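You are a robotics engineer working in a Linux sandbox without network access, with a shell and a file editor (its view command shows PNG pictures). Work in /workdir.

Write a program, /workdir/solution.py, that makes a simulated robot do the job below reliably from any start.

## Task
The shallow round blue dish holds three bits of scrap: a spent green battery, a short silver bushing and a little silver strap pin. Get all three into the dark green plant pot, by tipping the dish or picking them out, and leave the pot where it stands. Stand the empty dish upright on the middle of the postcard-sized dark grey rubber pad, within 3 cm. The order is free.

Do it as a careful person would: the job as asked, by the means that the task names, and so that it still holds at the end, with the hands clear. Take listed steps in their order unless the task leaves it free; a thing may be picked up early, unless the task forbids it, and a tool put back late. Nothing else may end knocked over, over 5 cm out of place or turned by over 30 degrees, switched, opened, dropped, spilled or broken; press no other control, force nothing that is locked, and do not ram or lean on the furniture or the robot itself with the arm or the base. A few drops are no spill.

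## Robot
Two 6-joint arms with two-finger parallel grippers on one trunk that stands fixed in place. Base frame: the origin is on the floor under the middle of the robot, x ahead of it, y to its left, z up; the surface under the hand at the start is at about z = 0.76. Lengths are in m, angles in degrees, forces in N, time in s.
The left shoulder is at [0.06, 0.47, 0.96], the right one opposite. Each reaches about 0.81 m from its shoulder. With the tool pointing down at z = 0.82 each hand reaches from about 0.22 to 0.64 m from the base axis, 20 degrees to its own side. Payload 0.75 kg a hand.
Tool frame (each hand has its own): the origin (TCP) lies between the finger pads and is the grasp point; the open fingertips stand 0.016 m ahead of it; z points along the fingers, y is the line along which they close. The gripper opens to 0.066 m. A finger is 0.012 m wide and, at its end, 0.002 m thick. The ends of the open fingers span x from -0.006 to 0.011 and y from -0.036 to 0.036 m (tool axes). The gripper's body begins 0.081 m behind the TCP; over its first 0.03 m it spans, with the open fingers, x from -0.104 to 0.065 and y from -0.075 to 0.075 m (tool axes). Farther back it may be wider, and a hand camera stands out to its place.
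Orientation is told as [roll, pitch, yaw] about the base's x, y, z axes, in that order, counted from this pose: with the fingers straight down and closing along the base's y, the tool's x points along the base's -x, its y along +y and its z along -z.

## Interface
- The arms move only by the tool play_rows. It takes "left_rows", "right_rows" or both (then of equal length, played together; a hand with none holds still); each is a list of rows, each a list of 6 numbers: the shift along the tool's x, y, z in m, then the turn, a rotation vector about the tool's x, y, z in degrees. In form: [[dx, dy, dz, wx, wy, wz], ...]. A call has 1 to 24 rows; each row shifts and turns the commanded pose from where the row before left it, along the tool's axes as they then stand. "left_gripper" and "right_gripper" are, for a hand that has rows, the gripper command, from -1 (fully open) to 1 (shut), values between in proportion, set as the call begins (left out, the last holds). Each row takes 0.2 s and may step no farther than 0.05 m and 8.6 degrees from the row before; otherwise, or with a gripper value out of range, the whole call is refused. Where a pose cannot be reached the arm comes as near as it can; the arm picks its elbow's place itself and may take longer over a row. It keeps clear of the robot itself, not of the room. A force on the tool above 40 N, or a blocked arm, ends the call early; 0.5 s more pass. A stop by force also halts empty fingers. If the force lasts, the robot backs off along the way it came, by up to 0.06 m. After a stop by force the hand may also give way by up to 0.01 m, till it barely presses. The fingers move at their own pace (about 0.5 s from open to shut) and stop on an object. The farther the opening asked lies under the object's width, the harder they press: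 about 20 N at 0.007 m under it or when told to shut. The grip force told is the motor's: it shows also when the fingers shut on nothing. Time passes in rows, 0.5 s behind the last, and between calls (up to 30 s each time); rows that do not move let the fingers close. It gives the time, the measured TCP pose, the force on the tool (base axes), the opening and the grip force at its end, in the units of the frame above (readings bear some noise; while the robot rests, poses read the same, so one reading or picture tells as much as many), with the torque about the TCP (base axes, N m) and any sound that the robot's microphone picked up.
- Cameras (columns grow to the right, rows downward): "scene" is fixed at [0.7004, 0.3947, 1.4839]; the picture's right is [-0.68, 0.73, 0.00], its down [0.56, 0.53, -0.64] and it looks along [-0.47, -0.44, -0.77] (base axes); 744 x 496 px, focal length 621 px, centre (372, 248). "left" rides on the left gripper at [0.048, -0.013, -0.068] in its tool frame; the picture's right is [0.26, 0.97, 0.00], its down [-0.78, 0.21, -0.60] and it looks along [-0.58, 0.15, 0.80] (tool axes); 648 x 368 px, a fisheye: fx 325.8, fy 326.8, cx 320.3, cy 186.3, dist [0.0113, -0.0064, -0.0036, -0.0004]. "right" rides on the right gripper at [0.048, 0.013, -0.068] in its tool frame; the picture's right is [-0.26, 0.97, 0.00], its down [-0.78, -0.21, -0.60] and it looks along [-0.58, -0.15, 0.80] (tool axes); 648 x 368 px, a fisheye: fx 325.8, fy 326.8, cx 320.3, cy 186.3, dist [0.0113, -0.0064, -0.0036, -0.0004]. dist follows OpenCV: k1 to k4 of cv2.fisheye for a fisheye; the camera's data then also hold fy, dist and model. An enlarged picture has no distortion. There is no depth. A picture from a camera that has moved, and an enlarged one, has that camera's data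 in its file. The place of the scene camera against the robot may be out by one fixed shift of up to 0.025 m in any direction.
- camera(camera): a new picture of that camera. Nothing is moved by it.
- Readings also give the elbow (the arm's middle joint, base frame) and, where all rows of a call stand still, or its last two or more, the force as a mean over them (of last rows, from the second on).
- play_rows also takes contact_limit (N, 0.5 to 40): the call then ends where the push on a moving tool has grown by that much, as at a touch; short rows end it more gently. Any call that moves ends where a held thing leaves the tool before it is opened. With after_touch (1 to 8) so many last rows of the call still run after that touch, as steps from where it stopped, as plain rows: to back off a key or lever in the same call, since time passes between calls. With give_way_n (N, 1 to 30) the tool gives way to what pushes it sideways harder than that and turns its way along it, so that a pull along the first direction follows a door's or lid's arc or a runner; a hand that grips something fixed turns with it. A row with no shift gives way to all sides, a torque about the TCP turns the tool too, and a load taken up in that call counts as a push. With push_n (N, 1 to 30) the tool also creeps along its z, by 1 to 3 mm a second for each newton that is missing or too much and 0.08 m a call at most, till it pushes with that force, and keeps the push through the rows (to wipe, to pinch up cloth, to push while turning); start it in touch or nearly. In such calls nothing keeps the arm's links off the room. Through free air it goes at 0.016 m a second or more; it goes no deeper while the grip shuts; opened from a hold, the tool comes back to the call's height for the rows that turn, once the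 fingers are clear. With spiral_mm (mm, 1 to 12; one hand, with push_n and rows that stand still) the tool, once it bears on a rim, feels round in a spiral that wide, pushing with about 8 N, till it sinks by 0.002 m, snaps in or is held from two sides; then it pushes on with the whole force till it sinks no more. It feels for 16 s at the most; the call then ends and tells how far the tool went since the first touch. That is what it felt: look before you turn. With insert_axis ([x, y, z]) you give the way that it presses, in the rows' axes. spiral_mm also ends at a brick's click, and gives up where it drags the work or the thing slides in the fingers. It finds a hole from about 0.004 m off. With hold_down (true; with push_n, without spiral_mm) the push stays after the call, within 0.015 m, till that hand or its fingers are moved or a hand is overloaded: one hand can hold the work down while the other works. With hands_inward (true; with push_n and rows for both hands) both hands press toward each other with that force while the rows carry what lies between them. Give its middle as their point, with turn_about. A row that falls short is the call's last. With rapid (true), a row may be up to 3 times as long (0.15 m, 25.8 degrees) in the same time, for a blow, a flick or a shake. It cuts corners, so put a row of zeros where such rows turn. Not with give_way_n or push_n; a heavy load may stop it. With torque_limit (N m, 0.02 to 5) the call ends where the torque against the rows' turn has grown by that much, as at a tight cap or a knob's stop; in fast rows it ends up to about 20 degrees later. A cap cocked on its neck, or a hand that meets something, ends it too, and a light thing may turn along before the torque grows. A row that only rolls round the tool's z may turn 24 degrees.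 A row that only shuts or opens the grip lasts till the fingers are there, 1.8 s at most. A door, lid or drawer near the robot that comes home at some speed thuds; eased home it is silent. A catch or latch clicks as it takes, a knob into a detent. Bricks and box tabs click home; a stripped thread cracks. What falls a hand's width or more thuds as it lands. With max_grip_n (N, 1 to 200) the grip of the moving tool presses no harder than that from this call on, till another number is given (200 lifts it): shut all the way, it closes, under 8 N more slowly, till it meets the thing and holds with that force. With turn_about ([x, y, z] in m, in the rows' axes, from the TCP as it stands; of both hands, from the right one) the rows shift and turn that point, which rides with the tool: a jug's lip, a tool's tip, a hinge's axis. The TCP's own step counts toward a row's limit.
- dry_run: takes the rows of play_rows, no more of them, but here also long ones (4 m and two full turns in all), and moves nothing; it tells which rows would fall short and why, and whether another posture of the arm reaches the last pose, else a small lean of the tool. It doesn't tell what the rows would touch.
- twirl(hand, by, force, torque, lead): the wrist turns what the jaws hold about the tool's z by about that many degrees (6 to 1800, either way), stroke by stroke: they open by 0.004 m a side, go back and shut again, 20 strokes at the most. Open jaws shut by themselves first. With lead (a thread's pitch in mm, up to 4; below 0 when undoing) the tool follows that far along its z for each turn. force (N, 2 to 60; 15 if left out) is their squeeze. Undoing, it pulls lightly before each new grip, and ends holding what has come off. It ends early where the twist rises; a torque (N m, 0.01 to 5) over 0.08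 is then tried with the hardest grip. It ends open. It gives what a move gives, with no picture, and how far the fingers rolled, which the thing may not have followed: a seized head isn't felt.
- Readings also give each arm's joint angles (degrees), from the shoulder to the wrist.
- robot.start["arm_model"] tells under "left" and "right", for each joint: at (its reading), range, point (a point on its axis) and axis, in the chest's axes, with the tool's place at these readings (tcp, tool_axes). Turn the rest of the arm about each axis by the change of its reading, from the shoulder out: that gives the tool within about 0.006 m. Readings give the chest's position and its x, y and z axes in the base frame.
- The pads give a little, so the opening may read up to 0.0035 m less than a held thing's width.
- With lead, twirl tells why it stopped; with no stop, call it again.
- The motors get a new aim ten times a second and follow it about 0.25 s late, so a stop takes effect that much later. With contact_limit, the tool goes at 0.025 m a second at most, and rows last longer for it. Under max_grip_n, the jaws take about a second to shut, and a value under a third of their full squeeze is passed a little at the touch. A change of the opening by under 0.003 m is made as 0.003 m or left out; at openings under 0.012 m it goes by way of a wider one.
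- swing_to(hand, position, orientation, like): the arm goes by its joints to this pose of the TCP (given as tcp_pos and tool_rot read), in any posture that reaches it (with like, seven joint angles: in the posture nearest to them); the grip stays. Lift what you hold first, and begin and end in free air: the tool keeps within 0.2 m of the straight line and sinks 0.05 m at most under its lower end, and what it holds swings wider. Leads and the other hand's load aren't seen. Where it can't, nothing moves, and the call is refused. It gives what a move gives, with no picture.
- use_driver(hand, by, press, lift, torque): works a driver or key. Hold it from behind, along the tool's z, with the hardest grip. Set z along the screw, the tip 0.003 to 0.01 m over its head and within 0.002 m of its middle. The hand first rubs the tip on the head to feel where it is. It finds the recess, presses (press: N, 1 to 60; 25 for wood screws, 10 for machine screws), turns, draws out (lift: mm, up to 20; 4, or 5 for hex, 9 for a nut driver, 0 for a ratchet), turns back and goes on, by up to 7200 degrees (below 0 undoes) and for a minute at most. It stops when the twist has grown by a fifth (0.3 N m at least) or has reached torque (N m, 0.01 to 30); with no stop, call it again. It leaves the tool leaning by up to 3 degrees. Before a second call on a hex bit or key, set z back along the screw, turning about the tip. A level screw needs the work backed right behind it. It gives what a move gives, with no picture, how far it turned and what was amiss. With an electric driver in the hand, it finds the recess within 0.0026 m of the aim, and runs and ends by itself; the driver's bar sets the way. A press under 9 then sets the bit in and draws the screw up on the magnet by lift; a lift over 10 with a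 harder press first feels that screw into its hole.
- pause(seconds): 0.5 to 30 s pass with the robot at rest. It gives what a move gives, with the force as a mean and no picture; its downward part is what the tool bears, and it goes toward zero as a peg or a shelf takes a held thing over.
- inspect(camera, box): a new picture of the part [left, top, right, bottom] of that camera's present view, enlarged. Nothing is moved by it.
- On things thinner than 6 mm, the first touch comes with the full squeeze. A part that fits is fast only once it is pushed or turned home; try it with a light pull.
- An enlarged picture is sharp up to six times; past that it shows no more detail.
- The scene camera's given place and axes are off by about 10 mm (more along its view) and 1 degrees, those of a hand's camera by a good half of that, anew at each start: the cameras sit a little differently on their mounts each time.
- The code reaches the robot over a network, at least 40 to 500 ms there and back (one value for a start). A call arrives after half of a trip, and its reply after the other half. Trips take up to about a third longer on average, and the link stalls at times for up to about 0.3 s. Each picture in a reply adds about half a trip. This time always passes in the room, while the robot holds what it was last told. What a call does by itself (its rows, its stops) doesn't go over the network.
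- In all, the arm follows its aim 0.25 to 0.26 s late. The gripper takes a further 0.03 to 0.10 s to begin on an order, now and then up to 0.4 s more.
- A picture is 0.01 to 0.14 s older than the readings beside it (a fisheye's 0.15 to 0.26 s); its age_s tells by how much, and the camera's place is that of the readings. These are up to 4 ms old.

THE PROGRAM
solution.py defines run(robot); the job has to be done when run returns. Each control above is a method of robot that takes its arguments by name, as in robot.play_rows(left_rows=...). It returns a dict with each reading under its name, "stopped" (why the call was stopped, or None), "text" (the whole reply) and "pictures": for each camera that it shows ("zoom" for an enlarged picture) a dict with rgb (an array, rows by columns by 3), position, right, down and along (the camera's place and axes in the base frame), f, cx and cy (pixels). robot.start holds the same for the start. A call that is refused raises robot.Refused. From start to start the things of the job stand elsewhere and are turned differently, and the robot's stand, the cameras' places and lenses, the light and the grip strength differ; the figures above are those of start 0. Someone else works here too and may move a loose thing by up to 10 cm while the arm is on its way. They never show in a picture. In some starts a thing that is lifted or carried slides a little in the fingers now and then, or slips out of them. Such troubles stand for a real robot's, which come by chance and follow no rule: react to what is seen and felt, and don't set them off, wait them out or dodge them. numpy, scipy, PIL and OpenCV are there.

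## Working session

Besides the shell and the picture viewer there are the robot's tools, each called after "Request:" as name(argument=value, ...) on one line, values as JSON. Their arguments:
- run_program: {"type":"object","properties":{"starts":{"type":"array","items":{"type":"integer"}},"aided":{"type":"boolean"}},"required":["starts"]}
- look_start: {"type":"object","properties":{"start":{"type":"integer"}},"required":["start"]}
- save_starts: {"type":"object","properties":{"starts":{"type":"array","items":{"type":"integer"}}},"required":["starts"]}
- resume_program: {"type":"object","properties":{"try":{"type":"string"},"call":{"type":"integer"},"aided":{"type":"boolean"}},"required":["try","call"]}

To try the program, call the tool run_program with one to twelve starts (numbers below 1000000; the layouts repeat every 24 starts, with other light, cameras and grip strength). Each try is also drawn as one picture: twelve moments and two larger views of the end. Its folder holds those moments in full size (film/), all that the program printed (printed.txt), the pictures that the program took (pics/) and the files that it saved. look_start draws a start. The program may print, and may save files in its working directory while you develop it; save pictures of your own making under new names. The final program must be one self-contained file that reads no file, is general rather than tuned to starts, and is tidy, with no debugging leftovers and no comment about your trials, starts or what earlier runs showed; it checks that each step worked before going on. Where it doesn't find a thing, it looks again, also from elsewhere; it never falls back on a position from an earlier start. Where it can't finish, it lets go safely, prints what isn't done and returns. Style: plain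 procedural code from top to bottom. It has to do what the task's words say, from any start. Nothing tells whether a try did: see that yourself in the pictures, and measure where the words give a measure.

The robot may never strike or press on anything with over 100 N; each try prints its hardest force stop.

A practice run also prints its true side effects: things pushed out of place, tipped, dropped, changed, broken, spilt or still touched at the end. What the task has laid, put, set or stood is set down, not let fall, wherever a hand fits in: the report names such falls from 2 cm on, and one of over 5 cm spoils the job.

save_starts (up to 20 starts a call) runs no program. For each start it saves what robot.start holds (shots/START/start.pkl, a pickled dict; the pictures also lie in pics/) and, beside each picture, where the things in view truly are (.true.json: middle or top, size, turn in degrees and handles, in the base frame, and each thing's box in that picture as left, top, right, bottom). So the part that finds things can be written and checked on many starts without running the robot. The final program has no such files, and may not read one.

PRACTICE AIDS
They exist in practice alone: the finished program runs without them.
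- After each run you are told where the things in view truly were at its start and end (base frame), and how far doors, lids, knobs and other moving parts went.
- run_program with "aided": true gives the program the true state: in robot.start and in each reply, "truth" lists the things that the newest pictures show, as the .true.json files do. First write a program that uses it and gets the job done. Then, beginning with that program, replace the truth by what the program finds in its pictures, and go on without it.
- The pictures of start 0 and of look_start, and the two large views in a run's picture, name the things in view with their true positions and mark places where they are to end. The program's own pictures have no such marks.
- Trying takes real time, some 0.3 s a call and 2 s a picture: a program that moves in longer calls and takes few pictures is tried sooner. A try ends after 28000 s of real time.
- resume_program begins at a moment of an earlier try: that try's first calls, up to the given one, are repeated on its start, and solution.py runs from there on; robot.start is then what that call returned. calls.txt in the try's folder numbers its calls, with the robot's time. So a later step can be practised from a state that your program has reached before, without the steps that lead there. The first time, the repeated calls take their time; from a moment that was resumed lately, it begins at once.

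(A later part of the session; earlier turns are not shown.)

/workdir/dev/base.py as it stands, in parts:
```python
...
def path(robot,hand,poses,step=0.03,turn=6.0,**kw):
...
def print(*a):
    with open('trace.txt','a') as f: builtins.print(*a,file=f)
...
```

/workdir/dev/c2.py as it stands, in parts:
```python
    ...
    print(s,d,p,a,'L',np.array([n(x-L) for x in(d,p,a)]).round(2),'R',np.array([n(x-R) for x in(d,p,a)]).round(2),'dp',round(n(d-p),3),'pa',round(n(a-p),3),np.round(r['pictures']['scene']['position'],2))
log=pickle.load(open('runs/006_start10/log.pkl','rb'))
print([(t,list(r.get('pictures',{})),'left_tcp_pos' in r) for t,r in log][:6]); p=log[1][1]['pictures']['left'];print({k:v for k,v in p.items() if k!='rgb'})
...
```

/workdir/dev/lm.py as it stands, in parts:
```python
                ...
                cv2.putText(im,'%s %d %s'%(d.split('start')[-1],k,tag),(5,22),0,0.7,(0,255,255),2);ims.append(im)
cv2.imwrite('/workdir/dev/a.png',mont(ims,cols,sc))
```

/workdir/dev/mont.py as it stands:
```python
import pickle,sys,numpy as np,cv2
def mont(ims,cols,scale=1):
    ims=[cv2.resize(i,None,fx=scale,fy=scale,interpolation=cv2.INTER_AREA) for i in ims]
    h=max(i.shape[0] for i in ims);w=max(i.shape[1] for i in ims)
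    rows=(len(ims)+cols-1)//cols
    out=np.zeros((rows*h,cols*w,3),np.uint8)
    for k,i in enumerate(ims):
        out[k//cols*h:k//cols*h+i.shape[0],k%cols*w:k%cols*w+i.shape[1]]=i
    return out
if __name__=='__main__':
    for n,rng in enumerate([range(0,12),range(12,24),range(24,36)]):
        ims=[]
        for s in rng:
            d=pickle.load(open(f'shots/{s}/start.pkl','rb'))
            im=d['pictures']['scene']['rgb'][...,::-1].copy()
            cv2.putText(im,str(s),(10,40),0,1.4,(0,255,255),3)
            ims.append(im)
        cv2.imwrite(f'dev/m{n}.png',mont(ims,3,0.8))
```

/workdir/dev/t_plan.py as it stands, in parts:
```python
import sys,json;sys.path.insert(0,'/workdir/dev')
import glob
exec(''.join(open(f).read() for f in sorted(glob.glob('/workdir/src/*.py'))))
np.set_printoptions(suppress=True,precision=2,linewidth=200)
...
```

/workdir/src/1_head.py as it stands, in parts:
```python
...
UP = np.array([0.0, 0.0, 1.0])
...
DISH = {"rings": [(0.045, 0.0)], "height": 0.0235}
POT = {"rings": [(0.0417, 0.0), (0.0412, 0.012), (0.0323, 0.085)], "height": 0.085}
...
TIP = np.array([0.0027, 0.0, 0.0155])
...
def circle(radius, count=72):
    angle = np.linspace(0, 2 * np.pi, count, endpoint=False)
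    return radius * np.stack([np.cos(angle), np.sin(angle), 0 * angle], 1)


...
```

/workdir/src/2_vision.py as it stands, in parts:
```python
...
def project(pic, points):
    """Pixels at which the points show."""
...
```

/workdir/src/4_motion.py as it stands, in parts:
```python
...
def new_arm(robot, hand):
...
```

```bash
cd /workdir; cut -c1-190 runs/008_start0/trace.txt | head -90
```

```text
   3.3   go l [0.31 0.47 1.03] err [-0.8 -1.6 -1.4] deg [-1.1 -0.4 -0.2] q [  1.  -9. 103.  -1.  86.   1.] st 0.379 F [12.4, -1.5, 6.2] w 0.0659 
   9.1   go r [ 0.31 -0.47  1.03] err [-4.3 -2.4 -2.4] deg [0.7 0.2 0.4] q [ -1.  -9. 103.   1.  87.  -2.] st 0.377 F [11.4, 1.0, 1.8] w 0.0659 
   9.1 see#0 scene dish [0.5043 0.1643 0.7835] lean [-0. -0.] (1.0, 1.0) vs true [  4. -16.  -1.]
   9.1 see#0 scene pot [ 0.4774 -0.1156  0.845 ] lean [-0. -0.] (1.0, 1.0) vs true [  7. -19.   0.]
   9.1 find_pad -> [0.2939 0.0642 0.762 ]
  13.3   grip 0.066 -> 0.0659
  23.1   go l [0.504 0.164 0.895] err [ 1.  -0.2  4.7] deg [-0.  -0.1  0.4] q [-44.  44.  63.  26.  66. 101.] st 0.518 F [3.8, -3.8, 6.1] w 0.0659 
  23.1 mount [ 2.2 -3.2 -4.5] (1.0, 0.86)
  23.1 see#1 hand dish [0.4919 0.1772 0.7775] lean [-0.1  0.1] (0.84, 1.0) vs true [-8. -3. -6.]
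  23.1 bits#2 [(array([12.,  0.]), array([  0., -18.])), (array([-16., -16.]), array([0., 0.])), (array([-16.,  16.]), array([0., 0.]))] true [array([12.,  0.]), array([-16., -16.]), array([
  23.1 plan_pick -> (0.15, (array([-1., -0.,  0.]), array([-0.  , -0.1 , -0.99])))
  23.1 plan_pick -> (2.01, (array([ 0.64, -0.77,  0.  ]), array([ 0.08,  0.07, -0.99])))
  23.1 plan_pick -> (2.38, (array([0.64, 0.77, 0.  ]), array([-0.08,  0.07, -0.99])))
  28.1   grip 0.025 -> 0.025
  42.4   go l [0.504 0.177 0.822] err [-1.6 -1.1 -1.3] deg [ 0.4 -0.6 -0. ] q [ -32.   52.   61.   -5.   64. -119.] st 0.522 F [4.2, -3.3, 6.5] w 0.025 
  44.3   go l [0.504 0.177 0.802] err [-2.2  1.1 -2.1] deg [ 0.6  0.5 -0.1] q [ -31.   54.   61.   -5.   63. -119.] st 0.521 F [-4.6, 2.5, 4.6] w 0.025 
  44.3 see#3 hand dish [0.4993 0.181  0.7848] lean [-2.5  0.1] (0.69, 1.0) vs true [-1.  1.  1.]
  46.6   go l [0.511 0.181 0.794] err [-2.4  1.2 -3.3] deg [-0.1  0.6  0.2] q [ -30.   55.   60.   -6.   62. -118.] st 0.524 F [-17.2, 10.0, 2.6] w 0.025 
  46.6 see#4 hand dish [0.4996 0.1806 0.7846] lean [-2.7  0.4] (0.6, 1.0) vs true [-0.  1.  1.]
  48.8   go l [0.512 0.181 0.794] err [ 0.6  0.8 -0.1] deg [ 0.2 -0.1  0.2] q [ -30.   55.   60.   -6.   62. -118.] st 0.525 F [-16.3, 10.2, 0.3] w 0.025 
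  48.8 see#5 hand dish [0.4996 0.1804 0.7845] lean [-2.8  0.4] (0.69, 0.96) vs true [-0.  0.  1.]
  48.8 home_in -> True
  52.0   go l [0.512 0.18  0.769] err [ 2.8 -1.3  2.1] deg [-0.2 -0.5 -0. ] q [ -30.   58.   60.   -6.   59. -117.] st 0.525 F [4.6, -1.5, 5.1] w 0.025 
  53.7   grip 0.0 -> 0.0134
  53.7 pick_from_dish -> True
  57.6   go l [0.514 0.179 0.93 ] err [-1.6  0.4 -7.4] deg [ 0.5  1.  -0.3] q [ -30.   48.   47.   -5.   82. -119.] st 0.556 F [-2.4, 1.4, -9.8] w 0.0131 
  62.7   go l [ 0.477 -0.116  0.91 ] err [ 0.  -0.4 -0.5] deg [ 0.4 -0.3 -0.4] q [ -48.   61.   45.  -45.   31. -123.] st 0.561 F [-2.4, 5.0, 3.8] w 0.0131 
  62.7 see#6 hand pot None lean [0. 0.] (0.48, 0.28) vs true None
  62.7 drop_in_pot -> False
  65.5   go l [ 0.477 -0.116  0.93 ] err [0.8 0.8 3.8] deg [ 0.2 -0.3  0.2] q [ -48.   59.   43.  -41.   33. -128.] st 0.564 F [-1.0, 0.1, -9.2] w 0.0131 
  74.0   go l [0.31 0.47 1.03] err [-0.8 -4.1 -3.1] deg [-1.8  0.  -0.1] q [  1.  -9. 103.  -2.  86.   1.] st 0.378 F [1.2, -1.5, -8.7] w 0.0131 
  74.0 see#7 scene dish [0.5045 0.1645 0.7835] lean [-0. -0.] (1.0, 1.0) vs true [  5. -16.  -1.]
  74.0 see#7 scene pot [ 0.4774 -0.1155  0.845 ] lean [-0. -0.] (1.0, 1.0) vs true [  7. -19.   0.]
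  74.0 find_pad -> [0.2939 0.0642 0.762 ]
  89.8   go l [ 0.465 -0.103  0.904] err [ 0.  -0.5  3.3] deg [ 0.7 -1.2 -1. ] q [-61.  58.  48.  39.  33. 130.] st 0.553 F [2.4, -6.4, 5.9] w 0.0131 
  89.8 see#8 hand pot None lean [0. 0.] (0.45, 0.15) vs true None
  89.8 drop_in_pot -> False
  92.7   go l [ 0.465 -0.103  0.93 ] err [ 0.4 -0.2 -0.1] deg [-0.6  0.6  0.9] q [-61.  56.  46.  36.  36. 133.] st 0.558 F [-0.5, 0.8, -9.9] w 0.0131 
 103.9   go l [0.31 0.47 1.03] err [-0.1 -4.4 -1.5] deg [-1.2 -0.4 -0.5] q [  0.  -9. 103.  -1.  86.   1.] st 0.379 F [0.6, -1.0, -9.2] w 0.0131 
 103.9 see#9 scene dish [0.5045 0.1645 0.7835] lean [-0. -0.] (1.0, 1.0) vs true [  5. -16.  -1.]
 103.9 see#9 scene pot [ 0.4774 -0.1155  0.845 ] lean [-0. -0.] (1.0, 1.0) vs true [  7. -19.   0.]
 103.9 find_pad -> [0.2939 0.0642 0.762 ]
 119.5   go l [ 0.465 -0.103  0.904] err [ 0.2 -0.1  0.4] deg [-0.5  0.2  0.3] q [-61.  58.  48.  38.  33. 129.] st 0.553 F [1.7, -5.4, 4.7] w 0.0131 
 119.5 see#10 hand pot None lean [0. 0.] (0.34, 0.78) vs true None
 119.5 drop_in_pot -> False
 122.2   go l [ 0.465 -0.103  0.93 ] err [ 2.6  1.6 -4.9] deg [ 1.5 -0.8 -0. ] q [-61.  57.  46.  36.  37. 133.] st 0.559 F [0.5, 0.2, -8.9] w 0.0131 
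 133.5   go l [0.31 0.47 1.03] err [ 0.2 -5.3 -1.6] deg [-1.  -0.6 -0.5] q [ -0.  -9. 103.  -1.  86.   0.] st 0.379 F [2.3, -0.4, -7.9] w 0.0131 
 133.5 see#11 scene dish [0.5045 0.1645 0.7835] lean [-0. -0.] (1.0, 1.0) vs true [  5. -16.  -1.]
 133.5 see#11 scene pot [ 0.4774 -0.1156  0.845 ] lean [-0. -0.] (1.0, 1.0) vs true [  7. -19.   0.]
 133.5 find_pad -> [0.2939 0.0642 0.762 ]
 138.0   grip 0.066 -> 0.0659
 147.8   go l [0.492 0.177 0.895] err [0.6 0.3 1.5] deg [-0.5 -0.2  0.4] q [-44.  41.  69.  26.  63.  99.] st 0.499 F [3.5, -4.1, 6.5] w 0.0659 
 147.8 see#12 hand dish [0.4923 0.1791 0.778 ] lean [-0.2 -0.1] (1.0, 1.0) vs true [-8. -1. -6.]
 147.8 bits#13 [(array([-16., -16.]), array([0., 0.])), (array([-16.,  16.]), array([0., 0.]))] true [array([-16., -16.]), array([-16.,  16.])]
 147.8 plan_pick -> (2.01, (array([ 0.64, -0.77,  0.  ]), array([ 0.08,  0.07, -0.99])))
 147.8 plan_pick -> (2.37, (array([0.77, 0.64, 0.  ]), array([-0.07,  0.08, -0.99])))
 151.9   grip 0.025 -> 0.025
 155.5   go l [0.476 0.163 0.822] err [-0.9 -0.9 -0.3] deg [ 0.4  0.  -0.1] q [-39.  51.  62.   7.  66.  98.] st 0.518 F [2.7, -2.9, 5.8] w 0.025 
 157.4   go l [0.476 0.163 0.802] err [ 0.1 -0.7 -0.1] deg [ 0.2  0.1 -0.1] q [-39.  52.  63.   7.  63.  98.] st 0.516 F [3.3, -4.2, 5.7] w 0.025 
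 157.4 see#14 hand dish [0.4946 0.182  0.7806] lean [0.2 0. ] (0.46, 1.0) vs true [-5.  2. -3.]
 160.0   go l [0.479 0.166 0.79 ] err [-0.3  0.7 -0.4] deg [-0.2 -0.3 -0. ] q [-39.  53.  65.   7.  61.  98.] st 0.512 F [1.4, -2.6, 5.0] w 0.025 
 160.0 see#15 hand dish [0.4954 0.1828 0.7808] lean [-0.2 -0.3] (0.45, 1.0) vs true [-5.  3. -3.]
 160.0 home_in -> True
 163.2   go l [0.479 0.167 0.765] err [ 3.2 -1.9  3.8] deg [-0.4 -0.2  0.1] q [-38.  56.  64.   7.  59.  98.] st 0.515 F [-15.0, 13.1, 6.1] w 0.025 
 164.9   grip 0.0 -> 0.0118
 164.9 pick_from_dish -> True
 168.2 STOP stopped in row 9 (left hand): the held thing left the tool; the commanded pose is now the measured one
 168.2   go l [0.483 0.165 0.93 ] err [  1.1   3.1 -63.6] deg [ 1.   0.2 -0.4] q [-38.  48.  58.   7.  73. 100.] st 0.530 F [5.7, -4.6, 3.1] w 0.0 STOPPED
 168.2 drop_in_pot -> False
 170.1   grip 0.066 -> 0.0659
 172.7   go l [0.484 0.168 0.93 ] err [ 1.2  2.3 -0.7] deg [ 0.7 -0.1 -0.4] q [-38.  46.  50.   7.  83. 102.] st 0.548 F [-1.4, 1.6, -9.6] w 0.0659 
 176.1   go l [0.495 0.183 0.895] err [-1.1 -1.6  5.1] deg [-0.5 -0.2 -0.1] q [-42.  37.  74.  25.  57. 110.] st 0.484 F [3.4, -3.7, 6.7] w 0.0659 
 176.1 see#16 hand dish [0.491  0.1775 0.779 ] lean [-0.4  0.1] (1.0, 1.0) vs true [-7. -1. -5.]
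 176.1 bits#17 [(array([ 5., 20.]), array([0., 0.])), (array([-19.,  13.]), array([0., 0.]))] true [array([ 5., 20.]), array([-19.,  13.])]
 176.1 plan_pick -> (2.06, (array([-0.94,  0.34,  0.  ]), array([-0.04, -0.1 , -0.99])))
 176.1 plan_pick -> (2.91, (array([0.5 , 0.87, 0.  ]), array([-0.09,  0.05, -0.99])))
 180.1   grip 0.025 -> 0.0256
 193.8   go l [0.496 0.197 0.823] err [-0.3 -0.6 -2.3] deg [-0.2  0.1  0.3] q [-29.  50.  64.  -7.  65. -97.] st 0.515 F [4.4, -2.4, 5.7] w 0.0256 
 195.7   go l [0.496 0.197 0.803] err [-1.   0.  -1.5] deg [ 0.1  0.5 -0.2] q [-29.  52.  64.  -7.  63. -96.] st 0.513 F [-8.5, 4.1, 2.3] w 0.0256 
 195.7 see#18 hand dish [0.4985 0.1784 0.785 ] lean [-0.8  0. ] (0.45, 1.0) vs true [0. 0. 1.]
 197.9   go l [0.503 0.198 0.794] err [ 1.8 -2.3  3.2] deg [-0.3 -0.4 -0. ] q [-29.  54.  62.  -7.  63. -96.] st 0.519 F [-17.2, 8.2, 3.8] w 0.0256 
 197.9 see#19 hand dish [0.4983 0.1775 0.7852] lean [-1. -0.] (0.47, 1.0) vs true [ 0. -0.  1.]
 200.1   go l [0.503 0.198 0.794] err [ 2.3 -1.1  1.4] deg [-0.2 -0.3 -0.1] q [-29.  54.  62.  -7.  63. -96.] st 0.519 F [3.0, -2.0, 3.8] w 0.0256 
 200.1 see#20 hand dish [0.4989 0.1776 0.7853] lean [-0.9  0.1] (0.45, 0.98) vs true [ 1. -0.  1.]
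 202.3   go l [0.504 0.198 0.795] err [-2.   1.4 -1.8] deg [ 0.2  0.3 -0.1] q [-29.  54.  63.  -7.  63. -96.] st 0.518 F [4.0, -2.3, 4.3] w 0.0256 
 202.3 see#21 hand dish [0.4987 0.1781 0.7852] lean [-0.8  0. ] (0.44, 1.0) vs true [1. 0. 1.]
 204.6   go l [0.504 0.198 0.794] err [-0.2  0.3 -0.7] deg [0.  0.1 0.2] q [-29.  54.  62.  -7.  63. -96.] st 0.518 F [-15.2, 6.4, 3.1] w 0.0256 
 204.6 see#22 hand dish [0.4986 0.178  0.7854] lean [-0.8  0.1] (0.45, 1.0) vs true [1. 0. 1.]
 204.6 home_in -> True
 207.8   go l [0.504 0.198 0.77 ] err [0.9 0.1 1.5] deg [ 0.  -0.   0.2] q [-29.  56.  63.  -7.  60. -96.] st 0.517 F [4.4, -2.4, 6.2] w 0.0256 
```

View /workdir/runs/008_start0/film.png

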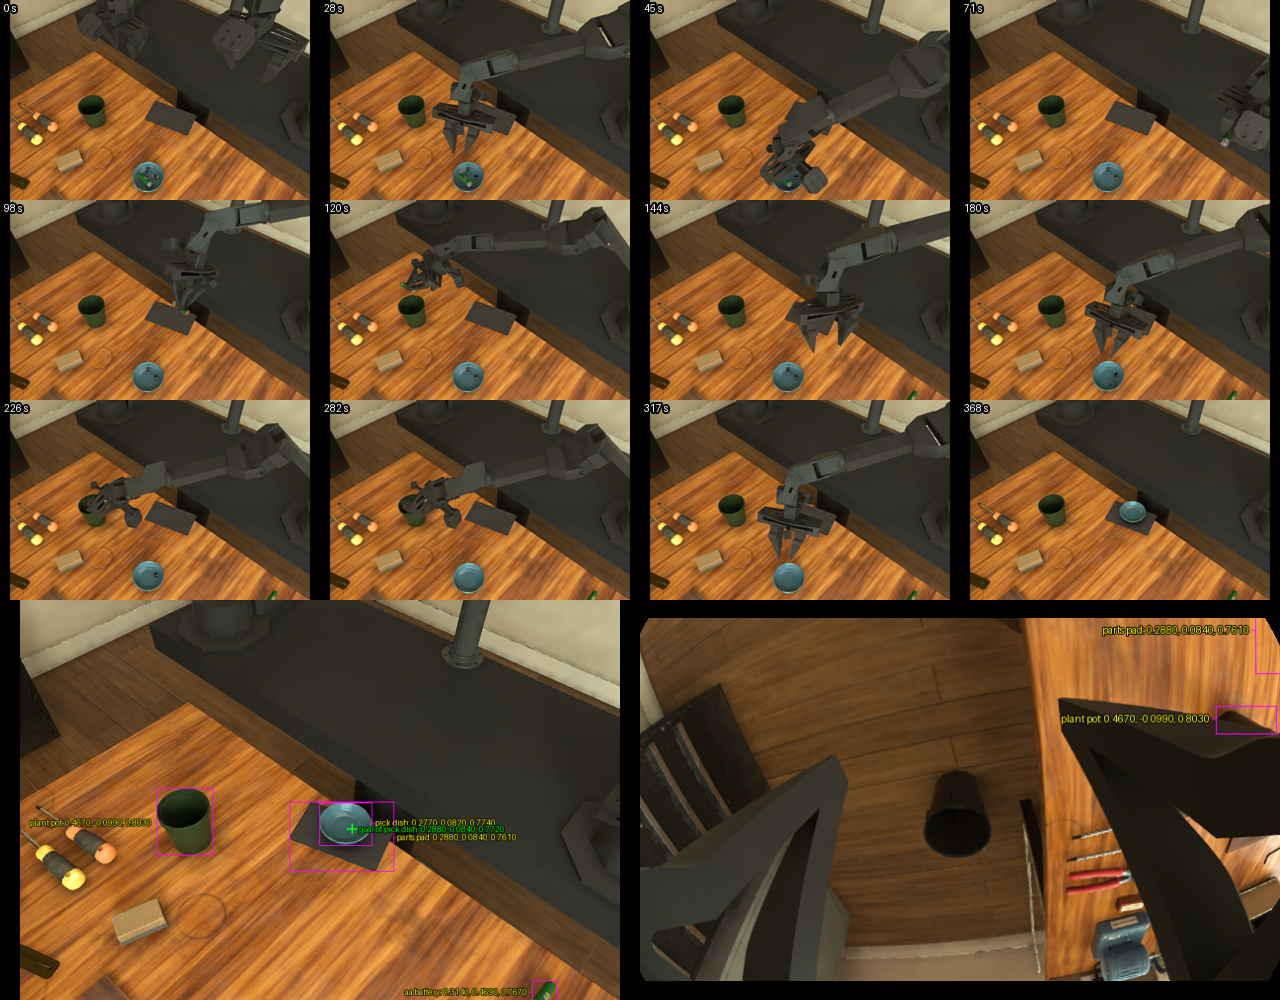

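```bash
cd /workdir; cat > dev/v.py <<'E'
# v.py cols scale run:idx,idx|tag ...   draws the logged pictures with masks and fits
import sys,pickle,glob;sys.path.insert(0,'/workdir/dev')
from mont import mont
exec(''.join(open(f).read() for f in sorted(glob.glob('/workdir/src/*.py'))))
def load(run): return pickle.load(open(glob.glob('/workdir/runs/'+run+'/log.pkl')[0],'rb'))
def draw(e,label):
    pic=e['pic'];im=pic['rgb'][...,::-1].copy()
    cs,_=cv2.findContours((~e['usable']).astype(np.uint8),cv2.RETR_LIST,cv2.CHAIN_APPROX_NONE);cv2.drawContours(im,cs,-1,(255,0,255),1)
    if e.get('place') is not None and 'lean' in e:
        th=DISH if 'dish' in e['tag'] else POT;pv=pic.get('tip',np.zeros(3))
        for r,d in th['rings'][::2]:
            for u in project(pic,(circle(r,48)-d*UP+e['place']-pv)@e['lean'].T+pv):cv2.circle(im,tuple(np.clip(u,-99,999).round().astype(int)),1,(0,255,0),-1)
    if im.shape[0]>368: im=cv2.resize(im,None,fx=368/im.shape[0],fy=368/im.shape[0],interpolation=cv2.INTER_AREA)
    cv2.putText(im,label+' '+e['tag'],(5,22),0,0.7,(0,255,255),2);return im
if __name__=='__main__':
    ims=[]
    for a in sys.argv[3:]:
        run,sel=a.split(':');L=load(run)
        idx=[int(i) for i in sel.split(',')] if sel[0].isdigit() else [i for i,e in enumerate(L) if e['tag']==sel.replace('_',' ')]
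        ims+=[draw(L[i],run.split('start')[-1]+'#%d'%i) for i in idx]
    cv2.imwrite('/workdir/dev/a.png',mont(ims,int(sys.argv[1]),float(sys.argv[2])))
E
grep -h "hand pot" runs/008_start*/trace.txt | cut -c1-150; python dev/v.py 3 0.8 008_start0:6,8,10,1,4,15 008_start17:hand_pot
```

```text
  62.7 see#6 hand pot None lean [0. 0.] (0.48, 0.28) vs true None
  89.8 see#8 hand pot None lean [0. 0.] (0.45, 0.15) vs true None
 119.5 see#10 hand pot None lean [0. 0.] (0.34, 0.78) vs true None
 218.6 see#23 hand pot [ 0.4715 -0.0924  0.8496] lean [-0.5  0.2] (0.37, 0.95) vs true [1. 5. 5.]
 221.2 see#24 hand pot [ 0.4726 -0.0925  0.8504] lean [-0.6  0.4] (0.39, 0.98) vs true [3. 4. 5.]
 224.0 see#25 hand pot [ 0.4758 -0.0905  0.8511] lean [-1.3  1.6] (0.53, 1.0) vs true [6. 7. 6.]
 269.7 see#30 hand pot [ 0.4695 -0.0964  0.8524] lean [0.1 0.5] (0.37, 1.0) vs true [2. 4. 7.]
 272.8 see#31 hand pot [ 0.47   -0.0954  0.8508] lean [-0.   0.5] (0.38, 1.0) vs true [3. 5. 6.]
 275.6 see#32 hand pot [ 0.4725 -0.0934  0.8508] lean [-0.3  0.9] (0.42, 1.0) vs true [5. 7. 6.]
 277.9 see#33 hand pot [ 0.4732 -0.093   0.8511] lean [-1.   1.5] (0.48, 1.0) vs true [6. 7. 6.]
  77.0 see#9 hand pot None lean [0. 0.] (0.42, 0.18) vs true None
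 100.5 see#11 hand pot [ 0.4536 -0.0712  0.8408] lean [ 0.4 -0.2] (0.42, 0.76) vs true [ 4.  9. -4.]
 102.8 see#12 hand pot [ 0.4545 -0.0728  0.8423] lean [0.9 0.3] (0.47, 0.77) vs true [ 5.  7. -3.]
 105.2 see#13 hand pot [ 0.4537 -0.0734  0.841 ] lean [ 0.9 -0.1] (0.53, 0.89) vs true [ 4.  7. -4.]
 146.9 see#19 hand pot [ 0.454  -0.0712  0.8412] lean [0.3 0. ] (0.38, 1.0) vs true [ 4.  9. -4.]
 149.2 see#20 hand pot [ 0.4538 -0.0718  0.8413] lean [0.3 0.1] (0.45, 1.0) vs true [ 4.  8. -4.]
 151.3 see#21 hand pot [ 0.4536 -0.0735  0.8417] lean [ 1. -0.] (0.52, 1.0) vs true [ 4.  7. -3.]
 192.5 see#27 hand pot None lean [0. 0.] (0.33, 1.0) vs true None
 215.9 see#29 hand pot [ 0.4541 -0.071   0.8412] lean [0.3 0.2] (0.41, 1.0) vs true [ 4.  9. -4.]
 218.0 see#30 hand pot [ 0.4541 -0.0721  0.8421] lean [0.4 0.3] (0.47, 1.0) vs true [ 4.  8. -3.]
 220.0 see#31 hand pot [ 0.4537 -0.073   0.8415] lean [0.7 0.1] (0.49, 1.0) vs true [ 4.  7. -4.]
```

View /workdir/dev/a.png

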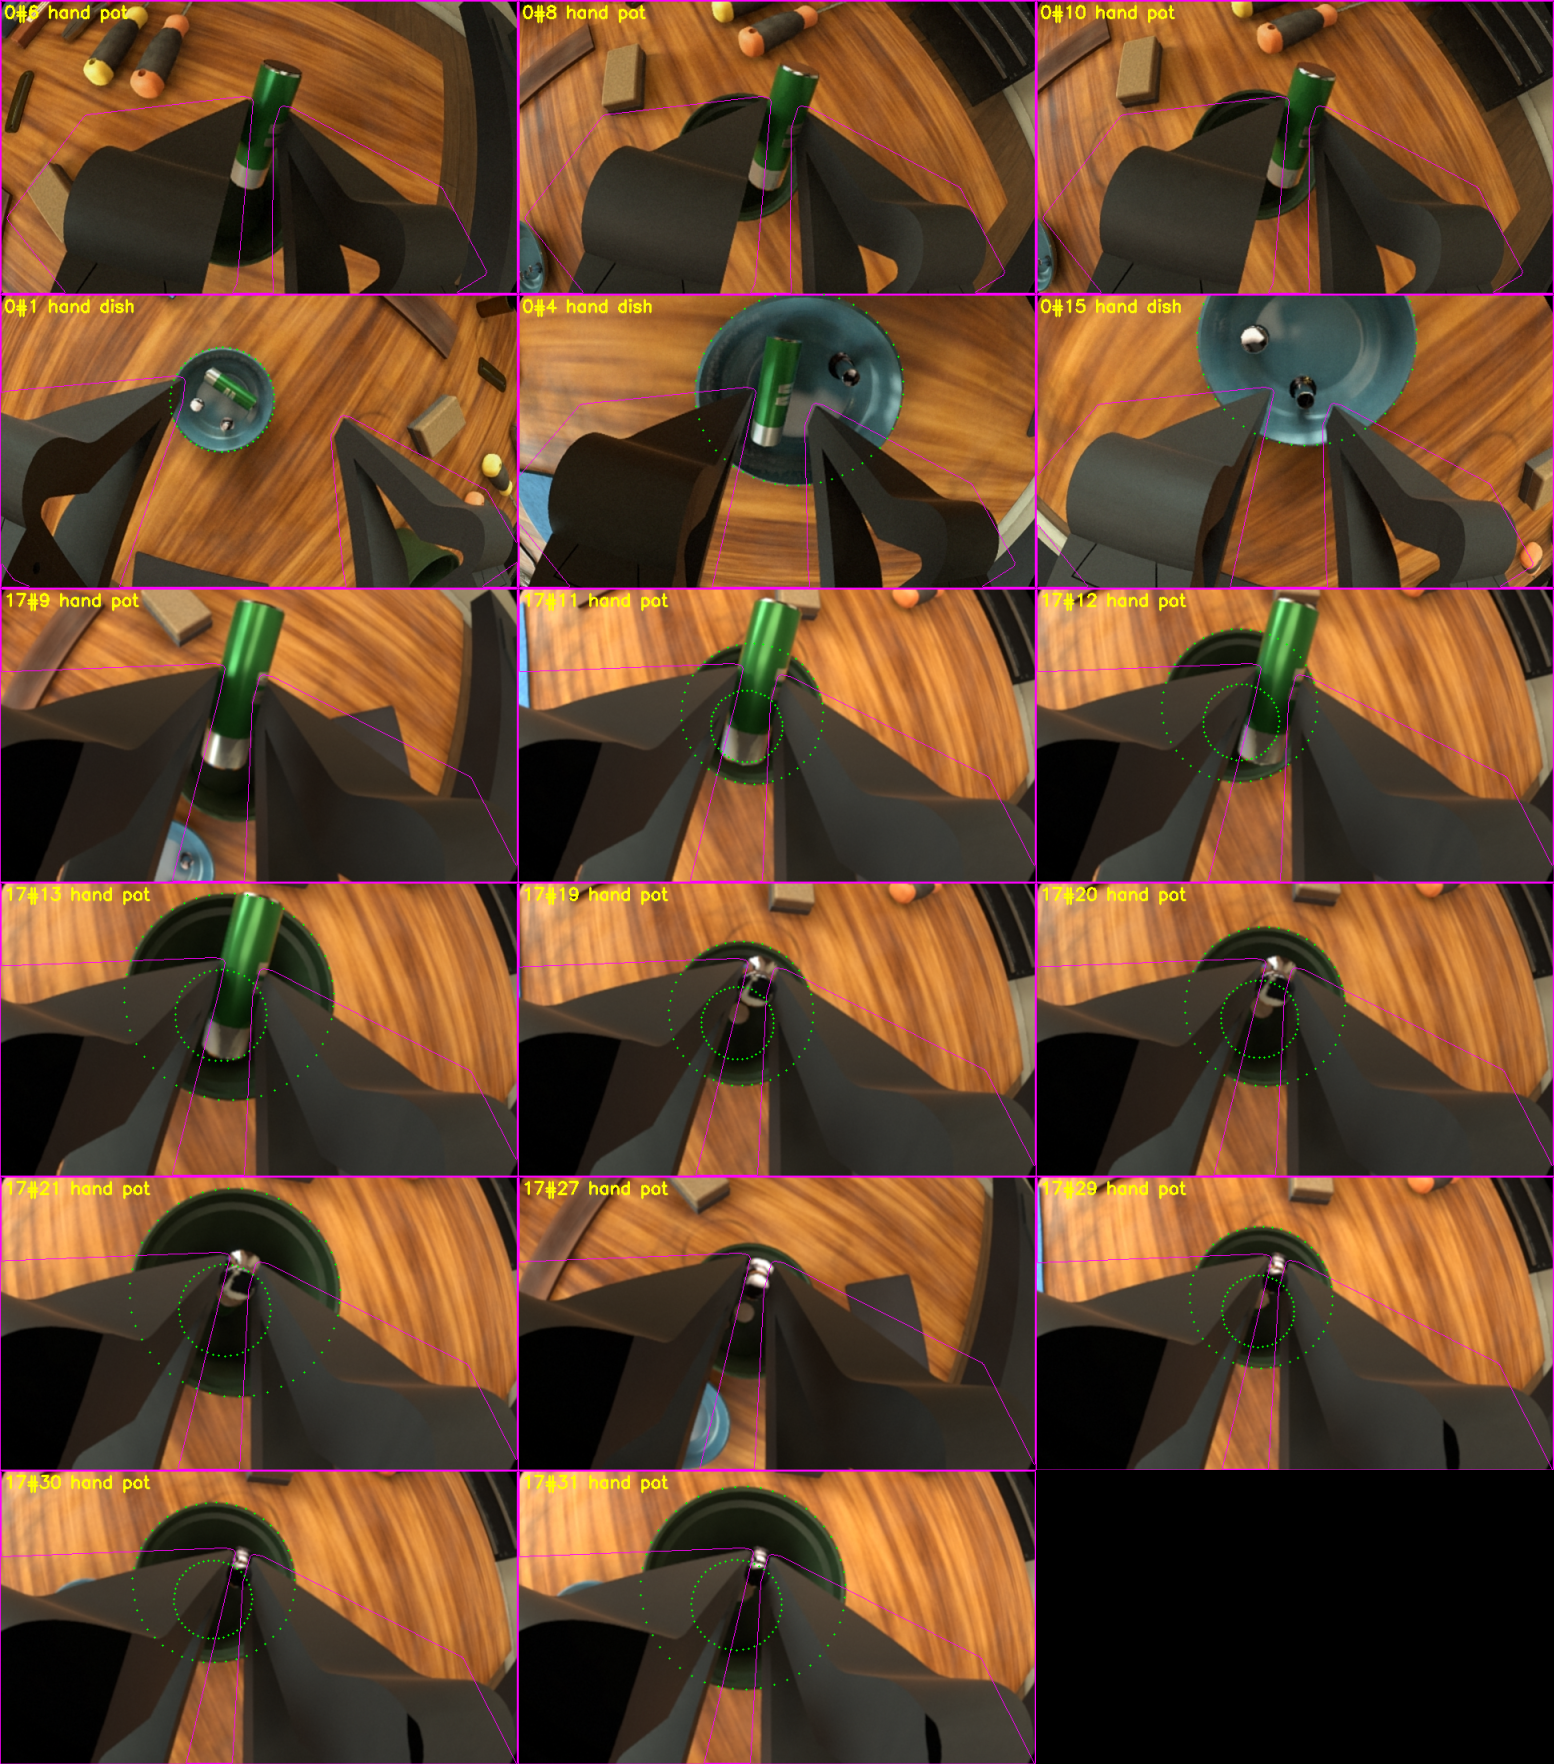

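```bash
cd /workdir; grep -hE "grip 0.0 |home_in -> |STOP|plan_carry" -A1 runs/008_start0/trace.txt runs/008_start17/trace.txt | grep -E "grip 0.0 |err|carry" | cut -c1-140 | tail -32; tail -22 runs/008_start0/trace.txt | cut -c1-170; python - <<'E'
import pickle,numpy as np
X=[]
for s in range(40):
    p=pickle.load(open(f'/workdir/shots/{s}/start.pkl','rb'))['pictures']['left'];X.append([p['f'],p['cx'],p['cy'],*p['rgb'].shape[:2]])
print(np.min(X,0),np.max(X,0),np.sort(np.array(X)[:,0]))
E
```

```text
  52.0   go l [0.512 0.18  0.769] err [ 2.8 -1.3  2.1] deg [-0.2 -0.5 -0. ] q [ -30.   58.   60.   -6.   59. -117.] st 0.525 F [4.6, -1.5, 5
  53.7   grip 0.0 -> 0.0134
 163.2   go l [0.479 0.167 0.765] err [ 3.2 -1.9  3.8] deg [-0.4 -0.2  0.1] q [-38.  56.  64.   7.  59.  98.] st 0.515 F [-15.0, 13.1, 6.1] 
 164.9   grip 0.0 -> 0.0118
 168.2   go l [0.483 0.165 0.93 ] err [  1.1   3.1 -63.6] deg [ 1.   0.2 -0.4] q [-38.  48.  58.   7.  73. 100.] st 0.530 F [5.7, -4.6, 3.1]
 207.8   go l [0.504 0.198 0.77 ] err [0.9 0.1 1.5] deg [ 0.  -0.   0.2] q [-29.  56.  63.  -7.  60. -96.] st 0.517 F [4.4, -2.4, 6.2] w 0.0
 209.5   grip 0.0 -> 0.0176
 255.7   go l [0.478 0.193 0.767] err [ 0.5 -1.   1.5] deg [ 0.1  0.  -0.2] q [-33.  59.  59.  -0.  69.  -3.] st 0.529 F [11.4, -8.6, 9.8] w
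 257.4   grip 0.0 -> 0.0112
 314.0 plan_carry -> 0.16
 339.9   go l [0.494 0.224 0.777] err [-1.  -0.2  0.4] deg [ 0.2 -0.  -0.2] q [-21.  43.  93. -46.  28.  -9.] st 0.415 F [-12.1, 5.9, 5.8] w
 341.7   grip 0.0 -> 0.0035
 344.2   go l [0.495 0.223 0.807] err [-0.5  1.3 -4. ] deg [0.5 0.3 0. ] q [-21.  40.  93. -40.  31. -16.] st 0.419 F [-2.4, 0.8, -10.6] w 0
  68.1   go l [0.463 0.036 0.765] err [-0.6 -0.2  1.6] deg [ 0.  -0.  -0.2] q [ -44.   66.   46.  -10.   61. -129.] st 0.559 F [-10.5, 10.3,
  69.5   grip 0.0 -> 0.013
 133.3   go l [0.441 0.05  0.766] err [-0.5  0.3  1.5] deg [ 0.2  0.2 -0.1] q [-48.  63.  51.  -0.  61.   2.] st 0.548 F [-11.5, 12.7, 7.1] 
 134.7   grip 0.0 -> 0.0104
 183.2   go l [0.439 0.013 0.765] err [ 1.3 -1.8  3.9] deg [-0.2 -0.2  0.3] q [-44.  68.  41. -19.  65. -87.] st 0.567 F [-4.1, 5.2, 8.1] w 
 184.6   grip 0.0 -> 0.0087
 253.9 plan_carry -> 2.01
 272.6   go l [0.466 0.063 0.77 ] err [-2.2  1.3 -1.4] deg [ 0.2  0.4 -0.1] q [-35.  63.  56. -35.  58.   1.] st 0.536 F [-14.7, 11.0, 5.8] 
 274.0   grip 0.0 -> 0.0041
 276.2   go l [0.464 0.062 0.8  ] err [-1.5 -0.2 -7.9] deg [ 0.4  0.7 -0. ] q [-35.  61.  55. -34.  60.  -2.] st 0.538 F [0.6, -0.1, -10.4] 
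 329.9   go l [0.462 0.247 0.829] err [-3.5 -7.6 -0.1] deg [-0.3  0.3 -0.2] q [-20.  31. 102. -42.  31. -13.] st 0.382 F [3.1, 0.3, 6.1] w 0.0259 
 331.9   go l [0.468 0.236 0.807] err [ 2.5 -1.2  1.9] deg [-0.4 -0.3 -0.3] q [-20.  36. 100. -46.  29.  -9.] st 0.390 F [-10.9, 4.2, 5.0] w 0.0259 
 331.9 see#38 hand dish [0.5105 0.1924 0.7866] lean [-2.8  1.1] (0.76, 1.0) vs true [9. 9. 3.]
 334.4   go l [0.488 0.237 0.798] err [-2.8 -4.3  0. ] deg [-1.   0.6 -0.4] q [-20.  39.  96. -46.  31.  -9.] st 0.407 F [-16.3, 3.8, 3.3] w 0.0259 
 334.4 see#39 hand dish [0.5107 0.1911 0.7869] lean [-3.   1.2] (0.59, 1.0) vs true [10.  8.  3.]
 336.7   go l [0.488 0.236 0.798] err [ 0.2  0.6 -1.2] deg [ 0.3 -0.3 -0.5] q [-20.  39.  96. -44.  30. -10.] st 0.407 F [1.4, -0.9, -7.1] w 0.0259 
 336.7 see#40 hand dish [0.5108 0.1905 0.787 ] lean [-3.2  1.2] (0.53, 1.0) vs true [10.  7.  3.]
 336.7 home_in -> True
 339.9   go l [0.494 0.224 0.777] err [-1.  -0.2  0.4] deg [ 0.2 -0.  -0.2] q [-21.  43.  93. -46.  28.  -9.] st 0.415 F [-12.1, 5.9, 5.8] w 0.0259 
 341.7   grip 0.0 -> 0.0035
 344.2   go l [0.495 0.223 0.807] err [-0.5  1.3 -4. ] deg [0.5 0.3 0. ] q [-21.  40.  93. -40.  31. -16.] st 0.419 F [-2.4, 0.8, -10.6] w 0.0032 
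 351.3   go l [0.302 0.111 0.807] err [ 2.9  2.2 -0.8] deg [ 0.3 -0.6  0.5] q [-42.  37.  97. -41.  47.  17.] st 0.401 F [-9.5, 8.4, 1.3] w 0.0032 
 354.4   go l [0.302 0.111 0.775] err [2.9 0.2 4.4] deg [ 0.1 -1.  -0. ] q [-42.  41.  97. -44.  44.  22.] st 0.401 F [2.1, 3.8, 12.4] w 0.0035 
 356.2   grip 0.023 -> 0.0224
 359.3   go l [0.317 0.137 0.826] err [-2.1  0.5  0.8] deg [ 0.1  0.3 -0. ] q [-38.  34.  98. -39.  51.  18.] st 0.399 F [7.5, -7.2, -7.9] w 0.0224 
 359.3 carry_dish -> True
 362.5   go l [0.315 0.138 0.93 ] err [-0.6  0.9  0.3] deg [ 0.2 -0.1  0. ] q [-38.  23.  91. -32.  66.   6.] st 0.425 F [-1.7, 0.4, -9.3] w 0.0224 
 367.4   go l [0.31 0.47 1.03] err [-0.6  1.1 -0.1] deg [-0.8 -0.3  0.4] q [  1.  -9. 102.  -1.  87.   1.] st 0.380 F [1.4, -1.2, -8.5] w 0.0224 
 367.4 see#41 scene dish [0.2826 0.0621 0.7835] lean [-0.  0.] (1.0, 1.0) vs true [  6. -20.  -4.]
 367.4 see#41 scene pot [ 0.475  -0.1181  0.845 ] lean [-0. -0.] (1.0, 1.0) vs true [  8. -19.   0.]
 367.4 find_pad -> [0.2939 0.0643 0.762 ]
 367.4 end
[325.8 320.3 186.3 368.  648. ] [325.8 320.3 186.3 368.  648. ] [325.8 325.8 325.8 325.8 325.8 325.8 325.8 325.8 325.8 325.8 325.8 325.8
 325.8 325.8 325.8 325.8 325.8 325.8 325.8 325.8 325.8 325.8 325.8 325.8
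 325.8 325.8 325.8 325.8 325.8 325.8 325.8 325.8 325.8 325.8 325.8 325.8
 325.8 325.8 325.8 325.8]
```

```bash
cd /workdir; python - <<'E'
import sys,glob,pickle;sys.path.insert(0,'/workdir/dev')
exec(''.join(open(f).read() for f in sorted(glob.glob('/workdir/src/*.py'))))
np.set_printoptions(suppress=True,precision=3,linewidth=200)
class R:pass
for s in range(0,40):
    R.start=pickle.load(open(f'/workdir/shots/{s}/start.pkl','rb'));a=new_arm(R,'left');m=a['mount'];p={**R.start['pictures']['left'],**m}
    if s<26:print(s,m['position'],m['along'],m['right'],project(p,TIP).round())
E
grep mount runs/008*/trace.txt
```

```text
0 [ 0.048 -0.012 -0.069] [-0.577  0.153  0.802] [0.256 0.967 0.   ] [321. 143.]
1 [ 0.048 -0.012 -0.069] [-0.577  0.152  0.803] [0.256 0.967 0.001] [321. 143.]
2 [ 0.047 -0.012 -0.069] [-0.577  0.151  0.803] [0.254 0.967 0.001] [321. 141.]
3 [ 0.047 -0.012 -0.069] [-0.577  0.151  0.802] [0.253 0.967 0.   ] [322. 139.]
4 [ 0.048 -0.012 -0.069] [-0.578  0.153  0.801] [0.258 0.966 0.001] [321. 143.]
5 [ 0.048 -0.012 -0.069] [-0.577  0.152  0.802] [ 0.255  0.967 -0.   ] [320. 143.]
6 [ 0.048 -0.013 -0.069] [-0.575  0.153  0.804] [0.257 0.966 0.   ] [322. 144.]
7 [ 0.047 -0.013 -0.069] [-0.577  0.151  0.803] [0.255 0.967 0.002] [325. 142.]
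8 [ 0.048 -0.012 -0.069] [-0.577  0.152  0.803] [0.255 0.967 0.001] [321. 142.]
9 [ 0.047 -0.012 -0.069] [-0.577  0.154  0.802] [ 0.256  0.967 -0.001] [321. 140.]
10 [ 0.048 -0.013 -0.069] [-0.578  0.153  0.802] [ 0.255  0.967 -0.001] [322. 143.]
11 [ 0.047 -0.012 -0.069] [-0.576  0.153  0.803] [ 0.256  0.967 -0.001] [321. 141.]
12 [ 0.047 -0.013 -0.069] [-0.576  0.152  0.803] [0.257 0.966 0.   ] [324. 141.]
13 [ 0.047 -0.013 -0.069] [-0.576  0.153  0.803] [0.257 0.966 0.   ] [325. 141.]
14 [ 0.047 -0.013 -0.069] [-0.576  0.152  0.803] [ 0.255  0.967 -0.001] [324. 141.]
15 [ 0.048 -0.013 -0.069] [-0.576  0.151  0.803] [0.256 0.967 0.001] [323. 145.]
16 [ 0.048 -0.012 -0.069] [-0.577  0.153  0.802] [ 0.256  0.967 -0.   ] [320. 142.]
17 [ 0.047 -0.013 -0.069] [-0.578  0.153  0.802] [0.256 0.967 0.   ] [324. 141.]
18 [ 0.047 -0.013 -0.069] [-0.577  0.153  0.803] [ 0.255  0.967 -0.   ] [324. 141.]
19 [ 0.048 -0.013 -0.069] [-0.578  0.152  0.802] [0.255 0.967 0.001] [324. 143.]
20 [ 0.047 -0.013 -0.069] [-0.576  0.152  0.803] [0.255 0.967 0.   ] [325. 142.]
21 [ 0.048 -0.013 -0.069] [-0.578  0.154  0.802] [ 0.256  0.967 -0.001] [322. 144.]
22 [ 0.047 -0.012 -0.069] [-0.576  0.153  0.803] [ 0.255  0.967 -0.001] [322. 141.]
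23 [ 0.048 -0.013 -0.069] [-0.578  0.153  0.802] [ 0.256  0.967 -0.001] [325. 142.]
24 [ 0.048 -0.013 -0.07 ] [-0.578  0.152  0.802] [0.257 0.966 0.001] [324. 143.]
25 [ 0.047 -0.013 -0.069] [-0.577  0.153  0.802] [0.257 0.966 0.001] [324. 140.]
runs/008_start0/trace.txt:  23.1 mount [ 2.2 -3.2 -4.5] (1.0, 0.86)
runs/008_start17/trace.txt:  23.2 mount None (1.0, 0.47)
runs/008_start17/trace.txt:  28.4 mount None (1.0, 0.53)
runs/008_start17/trace.txt:  33.3 mount None (1.0, 0.31)
runs/008_start17/trace.txt:  38.0 mount [-8.4  9.1  9. ] (1.0, 0.97)
```

```bash
cd /workdir; python dev/v.py 2 1 008_start17:1,2,3,4 008_start0:12,38; sed -n 6,22p runs/008_start17/trace.txt | cut -c1-150
```

```text
  12.5   grip 0.066 -> 0.0661
  23.2   go l [0.469 0.028 0.895] err [ 0.3 -3.7  8.1] deg [-0.8 -0.6 -0.1] q [-54.  51.  49.  20.  62. 126.] st 0.551 F [0.7, -3.0, 5.4] w 0.0661 
  23.2 mount None (1.0, 0.47)
  23.2 see#1 hand dish [0.4578 0.0499 0.7925] lean [0.2 0.3] (0.79, 1.0) vs true [ 8. 20.  8.]
  25.4   go l [0.469 0.024 0.93 ] err [ 1.   3.5 -1. ] deg [ 0.5 -0.4  0.7] q [-54.  50.  46.  20.  66. 127.] st 0.557 F [0.8, -1.2, -7.9] w 0.0661 
  28.4   go l [0.518 0.05  0.895] err [-5.5 -6.6  0.2] deg [ 0.   0.3 -0.7] q [-47.  52.  49.  11.  56. 152.] st 0.551 F [2.5, -2.0, 6.6] w 0.0661 
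  28.4 mount None (1.0, 0.53)
  28.4 see#2 hand dish [0.4594 0.0458 0.7908] lean [1.9 0.6] (1.0, 1.0) vs true [ 9. 16.  7.]
  30.7   go l [0.512 0.043 0.93 ] err [ 0.3 -0.4  1.1] deg [-0.  -0.1  0.2] q [-47.  51.  44.  11.  62. 153.] st 0.561 F [1.4, -1.3, -7.9] w 0.0661 
  33.3   go l [0.489 0.098 0.895] err [-0.7  0.1  0.2] deg [-0.1 -0.5  0. ] q [-47.  42.  67.  19.  51. 135.] st 0.504 F [1.4, -2.0, 6.0] w 0.0661 
  33.3 mount None (1.0, 0.31)
  33.3 see#3 hand dish [0.4546 0.0473 0.7901] lean [1.4 0.5] (0.8, 0.97) vs true [ 5. 17.  6.]
  35.4   go l [0.489 0.098 0.93 ] err [-0.1 -0.5 -0.2] deg [0.  0.2 0.1] q [-47.  40.  64.  17.  57. 137.] st 0.515 F [2.1, -3.6, -9.0] w 0.0661 
  38.0   go l [0.425 0.099 0.895] err [0.  1.5 0.8] deg [-0.2 -0.1  0.1] q [-51.  33.  82.  20.  46. 132.] st 0.458 F [0.5, -0.5, 6.0] w 0.0661 
  38.0 mount [-8.4  9.1  9. ] (1.0, 0.97)
  38.0 see#4 hand dish [0.4509 0.0368 0.779 ] lean [1.8 0.6] (0.98, 1.0) vs true [ 1.  7. -5.]
  40.1   go l [0.425 0.101 0.93 ] err [-1.3  0.8  1. ] deg [ 0.1 -0.1 -0.5] q [-51.  30.  79.  19.  51. 135.] st 0.467 F [0.5, -0.5, -9.1] w 0.0661 
```

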